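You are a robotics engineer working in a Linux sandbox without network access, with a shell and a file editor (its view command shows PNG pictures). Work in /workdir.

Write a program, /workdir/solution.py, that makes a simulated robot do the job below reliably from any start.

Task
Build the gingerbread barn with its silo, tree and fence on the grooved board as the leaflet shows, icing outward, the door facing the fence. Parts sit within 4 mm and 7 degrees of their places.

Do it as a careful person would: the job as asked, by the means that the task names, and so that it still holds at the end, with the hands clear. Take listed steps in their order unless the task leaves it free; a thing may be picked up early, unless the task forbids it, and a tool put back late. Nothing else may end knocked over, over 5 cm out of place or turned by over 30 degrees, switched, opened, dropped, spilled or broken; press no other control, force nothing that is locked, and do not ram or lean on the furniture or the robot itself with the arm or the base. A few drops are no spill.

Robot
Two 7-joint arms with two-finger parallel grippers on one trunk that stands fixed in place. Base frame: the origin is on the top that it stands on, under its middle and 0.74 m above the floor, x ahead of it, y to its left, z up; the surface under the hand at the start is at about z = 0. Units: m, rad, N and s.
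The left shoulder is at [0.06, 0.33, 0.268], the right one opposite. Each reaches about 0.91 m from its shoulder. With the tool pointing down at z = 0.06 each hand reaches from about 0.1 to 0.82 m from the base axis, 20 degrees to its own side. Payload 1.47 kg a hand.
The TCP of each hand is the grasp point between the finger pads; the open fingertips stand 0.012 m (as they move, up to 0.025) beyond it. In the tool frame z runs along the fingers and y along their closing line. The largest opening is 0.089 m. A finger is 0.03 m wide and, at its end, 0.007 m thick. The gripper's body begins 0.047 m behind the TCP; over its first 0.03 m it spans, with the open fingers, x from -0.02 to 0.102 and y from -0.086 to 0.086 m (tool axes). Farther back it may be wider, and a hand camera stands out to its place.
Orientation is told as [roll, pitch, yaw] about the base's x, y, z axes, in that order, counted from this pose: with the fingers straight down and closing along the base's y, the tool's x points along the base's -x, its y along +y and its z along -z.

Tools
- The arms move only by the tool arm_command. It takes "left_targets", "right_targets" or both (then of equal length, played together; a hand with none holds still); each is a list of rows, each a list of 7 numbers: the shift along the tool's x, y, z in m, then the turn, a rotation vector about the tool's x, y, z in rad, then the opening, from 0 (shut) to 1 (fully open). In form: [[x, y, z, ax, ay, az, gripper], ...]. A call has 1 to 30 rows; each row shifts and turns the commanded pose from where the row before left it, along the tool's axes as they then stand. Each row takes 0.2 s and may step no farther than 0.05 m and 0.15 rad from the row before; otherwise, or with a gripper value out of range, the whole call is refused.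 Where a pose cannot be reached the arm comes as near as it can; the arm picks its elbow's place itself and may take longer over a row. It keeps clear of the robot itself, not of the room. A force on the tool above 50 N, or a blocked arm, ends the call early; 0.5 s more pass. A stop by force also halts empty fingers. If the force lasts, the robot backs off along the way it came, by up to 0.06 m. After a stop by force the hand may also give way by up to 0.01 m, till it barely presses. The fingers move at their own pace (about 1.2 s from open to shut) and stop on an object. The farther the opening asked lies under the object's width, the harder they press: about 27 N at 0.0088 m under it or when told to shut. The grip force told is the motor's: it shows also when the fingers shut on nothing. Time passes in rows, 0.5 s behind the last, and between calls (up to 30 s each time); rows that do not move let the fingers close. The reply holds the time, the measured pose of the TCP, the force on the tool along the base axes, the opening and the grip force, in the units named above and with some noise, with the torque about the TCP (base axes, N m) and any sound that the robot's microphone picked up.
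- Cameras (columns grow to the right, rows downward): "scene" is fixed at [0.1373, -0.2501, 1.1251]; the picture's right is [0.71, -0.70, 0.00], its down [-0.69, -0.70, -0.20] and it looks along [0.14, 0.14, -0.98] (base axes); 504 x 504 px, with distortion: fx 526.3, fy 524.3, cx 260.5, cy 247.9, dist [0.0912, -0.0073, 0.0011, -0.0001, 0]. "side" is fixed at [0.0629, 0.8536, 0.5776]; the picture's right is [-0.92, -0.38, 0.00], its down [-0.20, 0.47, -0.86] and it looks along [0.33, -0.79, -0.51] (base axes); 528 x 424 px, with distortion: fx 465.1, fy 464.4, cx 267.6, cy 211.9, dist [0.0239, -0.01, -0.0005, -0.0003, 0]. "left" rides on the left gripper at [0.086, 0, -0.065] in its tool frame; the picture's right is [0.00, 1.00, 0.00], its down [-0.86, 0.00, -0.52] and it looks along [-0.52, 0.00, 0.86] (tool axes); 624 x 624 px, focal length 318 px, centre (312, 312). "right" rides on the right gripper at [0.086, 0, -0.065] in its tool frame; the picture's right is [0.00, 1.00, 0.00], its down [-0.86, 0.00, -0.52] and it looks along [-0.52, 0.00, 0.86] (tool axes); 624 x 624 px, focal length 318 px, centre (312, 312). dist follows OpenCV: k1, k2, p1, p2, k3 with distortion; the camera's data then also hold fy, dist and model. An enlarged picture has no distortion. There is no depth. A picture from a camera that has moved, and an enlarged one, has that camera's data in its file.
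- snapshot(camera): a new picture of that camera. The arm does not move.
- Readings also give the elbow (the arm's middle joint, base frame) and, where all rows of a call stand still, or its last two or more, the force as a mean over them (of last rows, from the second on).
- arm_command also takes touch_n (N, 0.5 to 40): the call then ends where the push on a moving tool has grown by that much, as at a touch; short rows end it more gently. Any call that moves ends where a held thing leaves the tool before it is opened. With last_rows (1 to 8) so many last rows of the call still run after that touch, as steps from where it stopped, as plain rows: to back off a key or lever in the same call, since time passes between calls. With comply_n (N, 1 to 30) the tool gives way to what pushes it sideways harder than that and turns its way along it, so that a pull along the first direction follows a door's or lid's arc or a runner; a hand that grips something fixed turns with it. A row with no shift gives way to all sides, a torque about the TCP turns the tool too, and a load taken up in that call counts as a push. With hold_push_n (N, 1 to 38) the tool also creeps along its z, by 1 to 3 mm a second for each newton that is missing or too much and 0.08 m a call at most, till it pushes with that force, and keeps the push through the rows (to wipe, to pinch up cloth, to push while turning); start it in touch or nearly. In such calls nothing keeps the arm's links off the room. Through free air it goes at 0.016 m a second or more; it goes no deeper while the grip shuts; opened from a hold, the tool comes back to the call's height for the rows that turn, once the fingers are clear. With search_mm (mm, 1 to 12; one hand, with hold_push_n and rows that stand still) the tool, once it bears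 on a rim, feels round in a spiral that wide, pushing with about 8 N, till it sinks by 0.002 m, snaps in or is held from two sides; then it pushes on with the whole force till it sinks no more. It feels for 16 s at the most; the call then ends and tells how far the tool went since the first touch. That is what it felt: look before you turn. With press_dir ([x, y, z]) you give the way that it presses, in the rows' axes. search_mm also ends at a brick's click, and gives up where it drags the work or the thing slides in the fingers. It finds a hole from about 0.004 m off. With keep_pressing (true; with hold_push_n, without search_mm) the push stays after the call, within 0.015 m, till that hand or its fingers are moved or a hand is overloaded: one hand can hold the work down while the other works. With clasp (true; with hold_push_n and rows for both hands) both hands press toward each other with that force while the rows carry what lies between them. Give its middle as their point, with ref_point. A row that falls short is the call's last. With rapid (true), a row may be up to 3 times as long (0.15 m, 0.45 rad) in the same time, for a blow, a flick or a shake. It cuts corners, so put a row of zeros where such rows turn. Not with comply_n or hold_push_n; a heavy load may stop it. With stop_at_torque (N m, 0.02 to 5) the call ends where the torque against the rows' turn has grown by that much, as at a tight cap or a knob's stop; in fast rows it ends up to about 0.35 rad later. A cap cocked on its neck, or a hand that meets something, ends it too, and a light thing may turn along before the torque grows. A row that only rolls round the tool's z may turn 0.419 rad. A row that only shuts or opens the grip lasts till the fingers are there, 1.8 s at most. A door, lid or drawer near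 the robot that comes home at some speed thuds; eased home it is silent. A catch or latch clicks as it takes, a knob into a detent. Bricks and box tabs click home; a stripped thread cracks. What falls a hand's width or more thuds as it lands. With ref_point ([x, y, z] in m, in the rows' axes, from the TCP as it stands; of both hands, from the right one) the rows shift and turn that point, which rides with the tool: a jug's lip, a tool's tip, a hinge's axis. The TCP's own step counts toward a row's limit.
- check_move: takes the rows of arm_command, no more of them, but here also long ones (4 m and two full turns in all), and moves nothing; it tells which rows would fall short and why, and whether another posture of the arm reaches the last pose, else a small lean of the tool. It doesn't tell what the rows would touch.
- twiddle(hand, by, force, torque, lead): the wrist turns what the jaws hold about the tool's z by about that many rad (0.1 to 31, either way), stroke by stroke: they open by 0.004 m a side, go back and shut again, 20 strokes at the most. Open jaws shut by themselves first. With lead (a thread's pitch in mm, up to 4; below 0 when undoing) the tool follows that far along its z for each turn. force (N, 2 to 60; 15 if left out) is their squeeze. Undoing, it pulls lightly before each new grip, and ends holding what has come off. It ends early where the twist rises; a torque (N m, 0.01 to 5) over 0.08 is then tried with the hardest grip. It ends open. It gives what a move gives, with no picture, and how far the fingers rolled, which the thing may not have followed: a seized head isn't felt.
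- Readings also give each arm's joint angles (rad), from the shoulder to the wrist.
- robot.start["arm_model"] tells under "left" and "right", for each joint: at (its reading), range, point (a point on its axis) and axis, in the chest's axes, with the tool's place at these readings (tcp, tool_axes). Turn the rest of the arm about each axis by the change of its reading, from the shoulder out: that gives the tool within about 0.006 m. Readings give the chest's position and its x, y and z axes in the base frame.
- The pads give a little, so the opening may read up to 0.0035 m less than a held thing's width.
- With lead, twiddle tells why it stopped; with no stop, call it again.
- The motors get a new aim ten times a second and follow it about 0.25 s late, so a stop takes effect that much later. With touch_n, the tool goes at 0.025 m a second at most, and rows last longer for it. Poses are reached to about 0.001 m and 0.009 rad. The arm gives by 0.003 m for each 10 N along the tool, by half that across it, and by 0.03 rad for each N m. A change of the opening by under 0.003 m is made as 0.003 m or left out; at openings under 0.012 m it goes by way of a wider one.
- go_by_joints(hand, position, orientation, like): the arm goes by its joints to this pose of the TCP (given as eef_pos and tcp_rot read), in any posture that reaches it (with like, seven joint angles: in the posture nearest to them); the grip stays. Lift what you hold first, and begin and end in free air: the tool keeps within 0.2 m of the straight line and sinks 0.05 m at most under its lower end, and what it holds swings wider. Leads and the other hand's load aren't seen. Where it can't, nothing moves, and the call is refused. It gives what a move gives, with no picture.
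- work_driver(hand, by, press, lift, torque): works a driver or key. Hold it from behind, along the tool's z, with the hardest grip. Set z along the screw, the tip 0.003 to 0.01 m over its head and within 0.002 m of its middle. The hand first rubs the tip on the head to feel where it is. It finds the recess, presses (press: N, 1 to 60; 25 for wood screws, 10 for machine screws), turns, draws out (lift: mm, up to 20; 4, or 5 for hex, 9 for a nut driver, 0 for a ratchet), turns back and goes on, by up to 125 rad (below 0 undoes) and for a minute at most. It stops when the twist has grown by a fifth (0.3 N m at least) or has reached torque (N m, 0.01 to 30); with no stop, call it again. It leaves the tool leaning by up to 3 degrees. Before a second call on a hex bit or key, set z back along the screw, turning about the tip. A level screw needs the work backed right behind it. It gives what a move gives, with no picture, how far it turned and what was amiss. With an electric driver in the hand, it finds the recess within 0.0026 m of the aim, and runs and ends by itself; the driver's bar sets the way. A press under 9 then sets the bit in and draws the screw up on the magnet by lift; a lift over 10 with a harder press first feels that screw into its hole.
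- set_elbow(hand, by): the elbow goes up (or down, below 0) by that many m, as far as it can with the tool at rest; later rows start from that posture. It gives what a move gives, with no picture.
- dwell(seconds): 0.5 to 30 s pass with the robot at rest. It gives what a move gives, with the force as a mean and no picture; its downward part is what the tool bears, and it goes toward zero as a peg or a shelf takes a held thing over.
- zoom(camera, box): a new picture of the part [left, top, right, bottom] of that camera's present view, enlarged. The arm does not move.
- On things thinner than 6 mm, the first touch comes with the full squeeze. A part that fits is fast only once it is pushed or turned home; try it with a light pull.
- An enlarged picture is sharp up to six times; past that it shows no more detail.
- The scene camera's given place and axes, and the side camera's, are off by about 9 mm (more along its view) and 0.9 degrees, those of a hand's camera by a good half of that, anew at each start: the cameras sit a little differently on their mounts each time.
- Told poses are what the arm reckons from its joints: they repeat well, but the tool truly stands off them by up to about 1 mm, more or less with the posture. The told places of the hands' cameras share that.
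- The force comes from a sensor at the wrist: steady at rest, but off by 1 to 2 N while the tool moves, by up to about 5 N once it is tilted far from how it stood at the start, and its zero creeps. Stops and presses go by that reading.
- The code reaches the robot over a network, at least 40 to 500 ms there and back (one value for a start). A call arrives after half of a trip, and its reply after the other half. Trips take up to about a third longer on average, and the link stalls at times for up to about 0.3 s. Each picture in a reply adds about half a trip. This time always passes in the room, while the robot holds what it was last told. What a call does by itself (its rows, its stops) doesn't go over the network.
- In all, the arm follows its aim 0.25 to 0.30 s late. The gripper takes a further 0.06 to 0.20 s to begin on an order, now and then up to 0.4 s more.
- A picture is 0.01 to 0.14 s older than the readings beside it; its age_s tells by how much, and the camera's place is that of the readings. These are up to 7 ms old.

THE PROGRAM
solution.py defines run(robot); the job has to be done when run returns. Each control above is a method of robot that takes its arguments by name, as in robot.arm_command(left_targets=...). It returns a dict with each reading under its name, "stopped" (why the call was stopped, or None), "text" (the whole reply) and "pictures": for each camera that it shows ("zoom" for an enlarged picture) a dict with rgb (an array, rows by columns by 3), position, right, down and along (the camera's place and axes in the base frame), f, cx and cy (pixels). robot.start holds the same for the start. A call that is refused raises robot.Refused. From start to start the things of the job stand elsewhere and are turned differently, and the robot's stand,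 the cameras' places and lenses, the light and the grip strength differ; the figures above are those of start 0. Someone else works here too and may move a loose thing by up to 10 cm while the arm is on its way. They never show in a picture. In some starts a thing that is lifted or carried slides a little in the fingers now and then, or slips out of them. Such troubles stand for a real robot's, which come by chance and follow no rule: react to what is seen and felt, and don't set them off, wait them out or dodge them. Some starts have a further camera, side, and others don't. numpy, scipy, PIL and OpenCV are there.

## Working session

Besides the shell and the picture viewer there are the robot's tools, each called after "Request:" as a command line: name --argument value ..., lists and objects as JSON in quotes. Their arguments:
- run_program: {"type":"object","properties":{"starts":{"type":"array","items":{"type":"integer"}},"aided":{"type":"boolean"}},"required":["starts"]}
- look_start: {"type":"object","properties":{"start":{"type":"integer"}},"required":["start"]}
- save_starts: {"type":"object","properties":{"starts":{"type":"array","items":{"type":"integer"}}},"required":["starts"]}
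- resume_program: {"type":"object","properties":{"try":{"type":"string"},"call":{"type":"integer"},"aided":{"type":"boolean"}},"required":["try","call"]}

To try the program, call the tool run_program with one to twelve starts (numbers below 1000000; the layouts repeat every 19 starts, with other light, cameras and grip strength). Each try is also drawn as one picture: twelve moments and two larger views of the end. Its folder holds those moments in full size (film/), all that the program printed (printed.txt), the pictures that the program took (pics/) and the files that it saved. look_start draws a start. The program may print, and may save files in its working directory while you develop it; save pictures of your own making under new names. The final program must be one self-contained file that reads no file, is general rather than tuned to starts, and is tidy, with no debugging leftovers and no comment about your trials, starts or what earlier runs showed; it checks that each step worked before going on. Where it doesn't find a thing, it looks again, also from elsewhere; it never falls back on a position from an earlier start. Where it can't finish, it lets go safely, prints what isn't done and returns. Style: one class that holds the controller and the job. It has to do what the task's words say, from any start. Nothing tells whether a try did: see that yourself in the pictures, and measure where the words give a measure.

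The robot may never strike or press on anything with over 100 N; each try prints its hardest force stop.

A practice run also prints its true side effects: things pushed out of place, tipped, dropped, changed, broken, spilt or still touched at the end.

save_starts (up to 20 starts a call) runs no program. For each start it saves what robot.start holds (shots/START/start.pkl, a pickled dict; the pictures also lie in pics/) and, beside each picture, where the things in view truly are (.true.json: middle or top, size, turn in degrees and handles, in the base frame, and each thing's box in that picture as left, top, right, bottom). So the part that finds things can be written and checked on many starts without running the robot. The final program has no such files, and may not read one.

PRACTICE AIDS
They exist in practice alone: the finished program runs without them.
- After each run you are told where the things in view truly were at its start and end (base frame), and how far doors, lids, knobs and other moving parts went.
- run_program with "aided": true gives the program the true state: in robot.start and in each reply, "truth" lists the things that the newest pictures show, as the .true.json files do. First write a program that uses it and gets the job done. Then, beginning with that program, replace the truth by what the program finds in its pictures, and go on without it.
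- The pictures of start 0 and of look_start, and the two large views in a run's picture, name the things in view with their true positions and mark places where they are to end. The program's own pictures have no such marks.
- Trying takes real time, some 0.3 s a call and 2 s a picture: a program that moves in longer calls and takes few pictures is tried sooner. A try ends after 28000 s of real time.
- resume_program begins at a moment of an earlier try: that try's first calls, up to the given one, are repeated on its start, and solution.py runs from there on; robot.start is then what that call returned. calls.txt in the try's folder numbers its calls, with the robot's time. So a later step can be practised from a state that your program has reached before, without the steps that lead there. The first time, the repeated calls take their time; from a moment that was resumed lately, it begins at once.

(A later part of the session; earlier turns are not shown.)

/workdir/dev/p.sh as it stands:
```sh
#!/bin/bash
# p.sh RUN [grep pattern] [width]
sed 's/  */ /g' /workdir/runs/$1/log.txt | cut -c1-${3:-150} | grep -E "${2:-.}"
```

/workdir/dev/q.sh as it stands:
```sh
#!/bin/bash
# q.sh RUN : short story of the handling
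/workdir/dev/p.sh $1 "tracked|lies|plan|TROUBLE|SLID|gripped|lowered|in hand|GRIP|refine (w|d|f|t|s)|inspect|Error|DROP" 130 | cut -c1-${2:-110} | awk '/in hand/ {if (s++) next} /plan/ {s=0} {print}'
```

Request:
run_program --starts '[48,49,50,51,53,55,56,78]'

```text
start 48: the program ran to its end; ended at 1312 s after 732 calls; force stops 0; side effects: none; picture: runs/048_start48/film.png
truly, at the start (base frame, m): grooved cake board middle [0.405, 0.042, 0.01], turned -87.0 degrees; door gable middle [0.227, 0.181, 0.055], turned -68.0 degrees; window gable middle [0.233, -0.115, 0.055], turned -114.0 degrees; gingerbread wall middle [0.179, 0.161, 0.034], turned -68.0 degrees; gingerbread roof middle [0.273, 0.495, 0.012], turned -132.0 degrees; gingerbread wall middle [0.186, -0.094, 0.034], turned -114.0 degrees; gingerbread roof middle [0.326, -0.481, 0.012], turned 2.0 degrees; peppermint stick middle [0.394, 0.413, 0.02], turned -161.0 degrees; gingerbread silo middle [0.387, -0.253, 0.043], turned 123.0 degrees; candy dome middle [0.396, -0.173, 0.015], turned 44.0 degrees; gingerbread tree middle [0.138, -0.073, 0.044], turned -114.0 degrees; gingerbread fence middle [0.131, 0.142, 0.025], turned -68.0 degrees; gingerbread leaflet middle [0.629, 0.049, 0.133], turned -90.0 degrees; mixing bowl middle [0.585, -0.45, 0.058], turned -90.0 degrees; biscuit rest middle [0.179, 0.161, 0.009], turned -68.0 degrees; candy rest middle [0.394, 0.413, 0.01], turned -71.0 degrees
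truly, at the end (base frame, m): grooved cake board middle [0.405, 0.042, 0.01], turned -87.0 degrees; door gable middle [0.38, 0.079, 0.057], turned -87.0 degrees; window gable middle [0.474, 0.084, 0.057], turned 93.0 degrees; gingerbread wall middle [0.424, 0.123, 0.036], turned -177.0 degrees; gingerbread roof middle [0.425, 0.117, 0.092], turned 93.0 degrees; gingerbread wall middle [0.43, 0.04, 0.036], turned 3.0 degrees; gingerbread roof middle [0.429, 0.046, 0.092], turned 93.0 degrees; peppermint stick middle [0.426, 0.082, 0.113], turned -87.0 degrees; gingerbread silo middle [0.455, -0.028, 0.051], turned 142.0 degrees; candy dome middle [0.455, -0.028, 0.102], turned 93.0 degrees; gingerbread tree middle [0.369, -0.035, 0.046], turned -87.0 degrees; gingerbread fence middle [0.331, 0.076, 0.027], turned -87.0 degrees
Setback: the right hand did not arrive (stopped in row 5 (right hand): the held thing left the tool; the commanded pose is now the measured one).
Setback: the right hand did not arrive (stopped in row 5 (right hand): the held thing left the tool; the commanded pose is now the measured one).
The barn is built.
seated 11 hops 21 slides [('door', '38'), ('fence', '4'), ('silo', '3'), ('wall', '3')]

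start 49: the program ran to its end; ended at 1025 s after 591 calls; force stops 0; side effects: none; picture: runs/048_start49/film.png
truly, at the start (base frame, m): grooved cake board middle [0.235, 0.149, 0.01], turned -81.0 degrees; door gable middle [0.296, 0.397, 0.055], turned -96.0 degrees; window gable middle [0.247, -0.115, 0.055], turned -112.0 degrees; gingerbread wall middle [0.244, 0.403, 0.034], turned -96.0 degrees; gingerbread roof middle [0.17, 0.579, 0.012], turned 138.0 degrees; gingerbread wall middle [0.199, -0.096, 0.034], turned -112.0 degrees; gingerbread roof middle [0.249, -0.252, 0.012], turned -54.0 degrees; peppermint stick middle [0.292, 0.548, 0.02], turned -154.0 degrees; gingerbread silo middle [0.405, 0.055, 0.043], turned -108.0 degrees; candy dome middle [0.36, -0.026, 0.015], turned 126.0 degrees; gingerbread tree middle [0.151, -0.076, 0.044], turned -112.0 degrees; gingerbread fence middle [0.192, 0.408, 0.025], turned -96.0 degrees; gingerbread leaflet middle [0.573, 0.185, 0.133], turned -88.0 degrees; candy rest middle [0.292, 0.548, 0.01], turned -64.0 degrees; biscuit rest middle [0.199, -0.096, 0.009], turned -112.0 degrees; biscuit rest middle [0.244, 0.403, 0.009], turned -96.0 degrees
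truly, at the end (base frame, m): grooved cake board middle [0.235, 0.149, 0.01], turned -81.0 degrees; door gable middle [0.206, 0.183, 0.057], turned -81.0 degrees; window gable middle [0.299, 0.198, 0.057], turned 99.0 degrees; gingerbread wall middle [0.246, 0.231, 0.036], turned -171.0 degrees; gingerbread roof middle [0.249, 0.226, 0.092], turned 99.0 degrees; gingerbread wall middle [0.258, 0.149, 0.036], turned 9.0 degrees; gingerbread roof middle [0.258, 0.155, 0.092], turned -81.0 degrees; peppermint stick middle [0.253, 0.191, 0.113], turned -81.0 degrees; gingerbread silo middle [0.292, 0.083, 0.051], turned -121.0 degrees; candy dome middle [0.291, 0.084, 0.102], turned 137.0 degrees; gingerbread tree middle [0.207, 0.068, 0.046], turned -81.0 degrees; gingerbread fence middle [0.158, 0.176, 0.027], turned -81.0 degrees
The barn is built.
seated 11 hops 21 slides []

start 50: the program ran to its end; ended at 907 s after 518 calls; force stops 0; side effects: none; picture: runs/048_start50/film.png
truly, at the start (base frame, m): grooved cake board middle [0.401, 0.165, 0.01], turned -95.0 degrees; door gable middle [0.421, 0.372, 0.055], turned -93.0 degrees; window gable middle [0.347, -0.071, 0.055], turned -80.0 degrees; gingerbread wall middle [0.369, 0.375, 0.034], turned -93.0 degrees; gingerbread roof middle [0.207, 0.144, 0.012], turned 41.0 degrees; gingerbread wall middle [0.295, -0.08, 0.034], turned -80.0 degrees; gingerbread roof middle [0.266, -0.259, 0.012], turned -172.0 degrees; peppermint stick middle [0.313, 0.518, 0.02], turned -156.0 degrees; gingerbread silo middle [0.422, -0.268, 0.043], turned 120.0 degrees; candy dome middle [0.432, -0.029, 0.015], turned -114.0 degrees; gingerbread tree middle [0.244, -0.089, 0.044], turned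 -80.0 degrees; gingerbread fence middle [0.317, 0.378, 0.025], turned -93.0 degrees; biscuit rest middle [0.369, 0.375, 0.009], turned -93.0 degrees; biscuit rest middle [0.295, -0.08, 0.009], turned -80.0 degrees; gingerbread leaflet middle [0.628, 0.204, 0.133], turned -92.0 degrees; candy rest middle [0.313, 0.518, 0.01], turned -66.0 degrees
truly, at the end (base frame, m): grooved cake board middle [0.401, 0.165, 0.01], turned -96.0 degrees; door gable middle [0.382, 0.205, 0.057], turned -96.0 degrees; window gable middle [0.476, 0.196, 0.057], turned 85.0 degrees; gingerbread wall middle [0.425, 0.16, 0.036], turned -5.0 degrees; gingerbread roof middle [0.432, 0.236, 0.092], turned 85.0 degrees; gingerbread wall middle [0.433, 0.242, 0.036], turned 174.0 degrees; gingerbread roof middle [0.426, 0.165, 0.092], turned -95.0 degrees; peppermint stick middle [0.429, 0.2, 0.113], turned 85.0 degrees; gingerbread silo middle [0.439, 0.087, 0.051], turned 145.0 degrees; candy dome middle [0.44, 0.087, 0.102], turned -101.0 degrees; gingerbread tree middle [0.354, 0.093, 0.046], turned -96.0 degrees; gingerbread fence middle [0.333, 0.21, 0.027], turned 84.0 degrees
The barn is built.
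seated 11 hops 17 slides []

start 51: the program ran to its end; ended at 1022 s after 515 calls; force stops 0; side effects: none; picture: runs/048_start51/film.png
truly, at the start (base frame, m): grooved cake board middle [0.359, 0.217, 0.01], turned -172.0 degrees; door gable middle [0.3, 0.403, 0.055], turned -89.0 degrees; window gable middle [0.233, 0.01, 0.055], turned -69.0 degrees; gingerbread wall middle [0.248, 0.403, 0.034], turned -89.0 degrees; gingerbread roof middle [0.249, 0.562, 0.012], turned 54.0 degrees; gingerbread wall middle [0.185, -0.009, 0.034], turned -69.0 degrees; gingerbread roof middle [0.381, -0.123, 0.012], turned -161.0 degrees; peppermint stick middle [0.492, 0.471, 0.02], turned -175.0 degrees; gingerbread silo middle [0.372, -0.229, 0.043], turned 100.0 degrees; candy dome middle [0.376, -0.004, 0.015], turned -27.0 degrees; gingerbread tree middle [0.137, -0.028, 0.044], turned -69.0 degrees; gingerbread fence middle [0.196, 0.402, 0.025], turned -89.0 degrees; gingerbread leaflet middle [0.629, 0.19, 0.133], turned -88.0 degrees; biscuit rest middle [0.248, 0.403, 0.009], turned -89.0 degrees; candy rest middle [0.492, 0.471, 0.01], turned -85.0 degrees; biscuit rest middle [0.185, -0.009, 0.009], turned -69.0 degrees
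truly, at the end (base frame, m): grooved cake board middle [0.359, 0.217, 0.01], turned -172.0 degrees; door gable middle [0.393, 0.245, 0.057], turned -171.0 degrees; window gable middle [0.406, 0.152, 0.057], turned 8.0 degrees; gingerbread wall middle [0.358, 0.192, 0.036], turned -82.0 degrees; gingerbread roof middle [0.435, 0.204, 0.092], turned -172.0 degrees; gingerbread roof middle [0.364, 0.194, 0.092], turned -172.0 degrees; peppermint stick middle [0.4, 0.198, 0.113], turned 8.0 degrees; gingerbread silo middle [0.292, 0.161, 0.051], turned 137.0 degrees; candy dome middle [0.292, 0.16, 0.102], turned -12.0 degrees; gingerbread tree middle [0.278, 0.245, 0.046], turned 9.0 degrees; gingerbread fence middle [0.386, 0.293, 0.027], turned 9.0 degrees
The barn is built.
seated 11 hops 13 slides []

start 53: the program ran to its end; ended at 909 s after 514 calls; force stops 0; side effects: none; picture: runs/048_start53/film.png
truly, at the start (base frame, m): grooved cake board middle [0.288, 0.147, 0.01], turned -93.0 degrees; door gable middle [0.447, 0.378, 0.055], turned -90.0 degrees; window gable middle [0.27, -0.055, 0.055], turned -97.0 degrees; gingerbread wall middle [0.395, 0.377, 0.034], turned -90.0 degrees; gingerbread roof middle [0.2, 0.548, 0.012], turned -20.0 degrees; gingerbread wall middle [0.218, -0.049, 0.034], turned -97.0 degrees; gingerbread roof middle [0.347, -0.271, 0.012], turned 63.0 degrees; peppermint stick middle [0.303, 0.555, 0.02], turned 160.0 degrees; gingerbread silo middle [0.456, -0.114, 0.043], turned -152.0 degrees; candy dome middle [0.381, -0.051, 0.015], turned 172.0 degrees; gingerbread tree middle [0.167, -0.043, 0.044], turned -97.0 degrees; gingerbread fence middle [0.343, 0.377, 0.025], turned -90.0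 degrees; gingerbread leaflet middle [0.608, 0.193, 0.133], turned -95.0 degrees; biscuit rest middle [0.395, 0.377, 0.009], turned -90.0 degrees; biscuit rest middle [0.218, -0.049, 0.009], turned -97.0 degrees; mixing bowl middle [0.585, -0.35, 0.058], turned -90.0 degrees
truly, at the end (base frame, m): grooved cake board middle [0.288, 0.147, 0.01], turned -93.0 degrees; door gable middle [0.267, 0.186, 0.057], turned -93.0 degrees; window gable middle [0.362, 0.182, 0.057], turned 87.0 degrees; gingerbread wall middle [0.316, 0.226, 0.036], turned 178.0 degrees; gingerbread roof middle [0.315, 0.219, 0.092], turned -93.0 degrees; gingerbread wall middle [0.312, 0.142, 0.036], turned -3.0 degrees; gingerbread roof middle [0.312, 0.148, 0.092], turned 87.0 degrees; peppermint stick middle [0.314, 0.184, 0.113], turned -93.0 degrees; gingerbread silo middle [0.331, 0.071, 0.051], turned -128.0 degrees; candy dome middle [0.331, 0.071, 0.102], turned -172.0 degrees; gingerbread tree middle [0.245, 0.073, 0.046], turned -93.0 degrees; gingerbread fence middle [0.218, 0.189, 0.027], turned -93.0 degrees
The barn is built.
seated 11 hops 14 slides [('roof', '-3'), ('tree', '3')]

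start 55: the program ran to its end; ended at 1117 s after 496 calls; force stops 0; side effects: none; picture: runs/048_start55/film.png
truly, at the start (base frame, m): grooved cake board middle [0.213, 0.078, 0.01], turned -5.0 degrees; door gable middle [0.326, 0.298, 0.055], turned -70.0 degrees; window gable middle [0.335, -0.15, 0.055], turned -115.0 degrees; gingerbread wall middle [0.277, 0.28, 0.034], turned -70.0 degrees; gingerbread roof middle [0.188, 0.558, 0.012], turned -174.0 degrees; gingerbread wall middle [0.287, -0.128, 0.034], turned -115.0 degrees; gingerbread roof middle [0.36, -0.317, 0.012], turned 136.0 degrees; peppermint stick middle [0.413, 0.513, 0.02], turned -155.0 degrees; gingerbread silo middle [0.367, -0.446, 0.043], turned 80.0 degrees; candy dome middle [0.411, -0.12, 0.015], turned 7.0 degrees; gingerbread tree middle [0.24, -0.106, 0.044], turned -115.0 degrees; gingerbread fence middle [0.228, 0.263, 0.025], turned -70.0 degrees; gingerbread leaflet middle [0.602, 0.057, 0.133], turned -86.0 degrees; biscuit rest middle [0.287, -0.128, 0.009], turned -115.0 degrees; biscuit rest middle [0.277, 0.28, 0.009], turned -70.0 degrees; mixing bowl middle [0.585, -0.4, 0.058], turned -90.0 degrees
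truly, at the end (base frame, m): grooved cake board middle [0.213, 0.078, 0.01], turned -5.0 degrees; door gable middle [0.173, 0.058, 0.057], turned -5.0 degrees; window gable middle [0.182, 0.153, 0.057], turned 175.0 degrees; gingerbread wall middle [0.219, 0.103, 0.036], turned 85.0 degrees; gingerbread roof middle [0.142, 0.109, 0.092], turned -5.0 degrees; gingerbread wall middle [0.137, 0.11, 0.036], turned -95.0 degrees; gingerbread roof middle [0.213, 0.103, 0.092], turned 175.0 degrees; peppermint stick middle [0.178, 0.108, 0.113], turned -5.0 degrees; gingerbread silo middle [0.291, 0.117, 0.051], turned -155.0 degrees; candy dome middle [0.291, 0.117, 0.102], turned 30.0 degrees; gingerbread tree middle [0.285, 0.031, 0.046], turned 175.0 degrees; gingerbread fence middle [0.168, 0.01, 0.027], turned 175.0 degrees
The barn is built.
seated 11 hops 15 slides []

start 56: the program ran to its end; ended at 1052 s after 489 calls; force stops 0; side effects: none; picture: runs/048_start56/film.png
truly, at the start (base frame, m): grooved cake board middle [0.308, 0.144, 0.01], turned -84.0 degrees; door gable middle [0.423, 0.386, 0.055], turned -80.0 degrees; window gable middle [0.421, -0.084, 0.055], turned -104.0 degrees; gingerbread wall middle [0.372, 0.376, 0.034], turned -80.0 degrees; gingerbread roof middle [0.055, 0.221, 0.012], turned -89.0 degrees; gingerbread wall middle [0.37, -0.071, 0.034], turned -104.0 degrees; gingerbread roof middle [0.345, -0.272, 0.012], turned 179.0 degrees; peppermint stick middle [0.336, 0.523, 0.02], turned 162.0 degrees; gingerbread silo middle [0.239, -0.021, 0.043], turned -130.0 degrees; candy dome middle [0.158, -0.132, 0.015], turned -168.0 degrees; gingerbread tree middle [0.32, -0.059, 0.044], turned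 -104.0 degrees; gingerbread fence middle [0.321, 0.367, 0.025], turned -80.0 degrees; biscuit rest middle [0.37, -0.071, 0.009], turned -104.0 degrees; gingerbread leaflet middle [0.576, 0.124, 0.133], turned -88.0 degrees; biscuit rest middle [0.372, 0.376, 0.009], turned -80.0 degrees; mixing bowl middle [0.585, -0.35, 0.058], turned -90.0 degrees
truly, at the end (base frame, m): grooved cake board middle [0.308, 0.144, 0.01], turned -84.0 degrees; door gable middle [0.281, 0.18, 0.057], turned -85.0 degrees; window gable middle [0.376, 0.189, 0.057], turned 95.0 degrees; gingerbread wall middle [0.324, 0.226, 0.036], turned -174.0 degrees; gingerbread roof middle [0.325, 0.22, 0.092], turned -85.0 degrees; gingerbread wall middle [0.332, 0.143, 0.036], turned 6.0 degrees; gingerbread roof middle [0.332, 0.149, 0.092], turned -85.0 degrees; peppermint stick middle [0.328, 0.184, 0.113], turned 95.0 degrees; gingerbread silo middle [0.361, 0.074, 0.051], turned -119.0 degrees; candy dome middle [0.361, 0.075, 0.102], turned -140.0 degrees; gingerbread tree middle [0.275, 0.065, 0.046], turned -84.0 degrees; gingerbread fence middle [0.233, 0.175, 0.027], turned 96.0 degrees
The barn is built.
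seated 11 hops 16 slides []

start 78: the program ran to its end; ended at 1465 s after 793 calls; force stops 0; side effects: none; picture: runs/048_start78/film.png
truly, at the start (base frame, m): grooved cake board middle [0.228, -0.262, 0.01], turned 92.0 degrees; door gable middle [0.35, -0.072, 0.055], turned -87.0 degrees; window gable middle [0.275, -0.496, 0.055], turned -79.0 degrees; gingerbread wall middle [0.298, -0.075, 0.034], turned -87.0 degrees; gingerbread roof middle [0.428, 0.073, 0.012], turned -89.0 degrees; gingerbread wall middle [0.224, -0.506, 0.034], turned -79.0 degrees; gingerbread roof middle [-0.007, -0.501, 0.012], turned -162.0 degrees; peppermint stick middle [0.241, 0.062, 0.02], turned -177.0 degrees; gingerbread silo middle [-0.036, -0.274, 0.043], turned -50.0 degrees; candy dome middle [0.231, -0.684, 0.015], turned 15.0 degrees; gingerbread tree middle [0.172, -0.516, 0.044], turned -79.0 degrees; gingerbread fence middle [0.246, -0.077, 0.025], turned -87.0 degrees; gingerbread leaflet middle [0.508, -0.23, 0.133], turned -91.0 degrees; biscuit rest middle [0.298, -0.075, 0.009], turned -87.0 degrees; candy rest middle [0.241, 0.062, 0.01], turned -87.0 degrees; enamel dough pan middle [0.485, 0.25, 0.038], turned -90.0 degrees
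truly, at the end (base frame, m): grooved cake board middle [0.228, -0.262, 0.01], turned 92.0 degrees; door gable middle [0.253, -0.299, 0.057], turned 92.0 degrees; window gable middle [0.159, -0.303, 0.057], turned -88.0 degrees; gingerbread wall middle [0.205, -0.259, 0.036], turned -178.0 degrees; gingerbread roof middle [0.205, -0.265, 0.092], turned -88.0 degrees; gingerbread wall middle [0.207, -0.343, 0.036], turned 2.0 degrees; gingerbread roof middle [0.208, -0.336, 0.092], turned -87.0 degrees; peppermint stick middle [0.205, -0.301, 0.113], turned 92.0 degrees; gingerbread silo middle [0.18, -0.189, 0.051], turned -170.0 degrees; candy dome middle [0.179, -0.19, 0.102], turned 158.0 degrees; gingerbread tree middle [0.265, -0.185, 0.046], turned 92.0 degrees; gingerbread fence middle [0.302, -0.296, 0.027], turned -88.0 degrees
Setback: no hand can take the silo to its place.
The barn is built.
seated 11 hops 22 slides [('roof', '-3')]
```

```bash
cd /workdir; dev/p.sh 048_start51 "inspect wall" 120; echo; dev/q.sh 048_start48 120 | grep -E "plan|TROUBLE|SLID|lies|GRIP|lowered door|gripped (door|window|wall)" | cut -d' ' -f1,3- | cut -c1-95 | head -40; echo; dev/p.sh 048_start78 "plan|TROUBLE" 120 | cut -d' ' -f1,3- | paste -sd'|'
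```

```text
[239 t=471.4] inspect wall 0.9474 [-0.94 -0.31 0.03] [ 1.69 -0.97 -6.7 ]
[271 t=531.8] inspect wall 1 [-0.03 0.21 0. ] [-4.45 -0.11 1.83]
[283 t=555.6] inspect wall 0.8473 [-1.16 0.49 -0.18] [13.72 -1.11 -2.71]
[283 t=555.6] inspect wall 0.9798 [-0.03 -0.14 0.58] [-1.26 0.18 3.99]

[114 plan window gable left 0 0.4422 0
[125 gripped window gable 6.7 7.6
[151 plan door gable right 1 0.3512 0
[162 gripped door gable 5.9 23
[166 gripped door gable 6.4 5.8
[169] CHANGED (4.9, 6.4) (23.7, 5.8999999999999995)
[171 SLID door gable 38
[174 lowered door gable 0 True 10.91 [0. 0. 0.] [ 0.3 -0.09 10.91]
[177 lowered door gable 1 True 9.718 [-0.07 1.1 -0. ] [-2.4 0. 9.72]
[180 lowered door gable 2 True 10.92 [ 0.06 -1.1 0. ] [ 0.78 0. 10.92]
[192 lowered door gable 0 True 3.366 [-0. -0. 0.] [0.02 0.73 3.37]
[205 plan door gable right 2 1.335 20
[216 gripped door gable 5.9 4.7
[224 lowered door gable 0 True 0.7497 [0. 0. 0.] [-0.46 -0.03 0.75]
[235 plan wall right 4 2.17 0
[246 gripped wall 5.6 22.8
[250 gripped wall 5.9 4.7
[268 plan wall right 0 1.544 20
[279 gripped wall 5.9 22.9
[283 gripped wall 5.9 4.8
[286] CHANGED (5.0, 5.8999999999999995) (0.1, 4.8)
[286 TROUBLE the right hand did not arrive (stopped in row 5 (right hand): the held thing left 
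[352 lies wall [ 205.93 -121.91 21.37] [ 3.49 -999.83 -18.23]
[360 plan wall right 0 11.5 40
[367 gripped wall 83.2 4.5
[384 plan wall right 0 0.4591 0
[395 gripped wall 5.9 5.7
[400 SLID wall 3
[427 plan roof left 0 2.164 0
[453 plan roof right 0 2.082 0
[493 plan stick left 0 3.201 0
[519 plan silo right 0 0.007511 0
[531 SLID silo 3
[542 plan dome right 0 2.183 0
[550] CHANGED (12.3, 39.199999999999996) (0.1, 35.3)
[550 TROUBLE the right hand did not arrive (stopped in row 5 (right hand): the held thing left 
[618 lies dome [ 395.29 -173.21 15.34] [ 45.65 0.05 998.96]
[622 plan dome right 0 2.454 0
[645 plan fence right 0 3.953 0
[657 SLID fence 4

[152 plan window gable right 12 26.16 0|[181 plan window gable right 0 22.84 50|[227 plan door gable left 2 4.393 20|[273 plan wall right 0 6.411 40|[320 plan wall right 2 5.88 40|[378 plan roof right 0 2.089 0|[403 plan roof right 0 4.783 28|[444 plan stick right 0 7.187 30|[537 TROUBLE no hand can take the silo to its place|[658 plan silo right 12 16.6 45|[690 plan dome right 0 4.576 15|[716 plan fence right 0 4.577 0|[748 plan tree right 0 4.389 20
```

```bash
cd /workdir && ls && ls dev && wc -l dev/main.py solution.py
```

```text
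__pycache__
dev
pics
runs
shots
solution.py
start0
__pycache__
base.py
boarderr.py
boardfit.py
cal0.pkl
chk.py
chroma.py
clean.py
debug.py
drawlay.py
drops.json
drops.sh
dry.py
drylie.py
drystate.py
ed.py
finds.py
finds.sh
fitboard.py
fitparts.py
hmap.py
kin.py
kin2.txt
layouts.py
main.py
main_ctx_prev.py
main_v1.py
main_v2.py
mk.sh
mont.py
p.sh
q.sh
r2.py
r3.py
rect.py
replay.py
show.py
surv.py
track.py
vis.py
x1.py
x_acc.py
x_drop.py
x_grip.py
x_grip2.py
x_grip3.py
  1588 dev/main.py
  1732 solution.py
  3320 total
```

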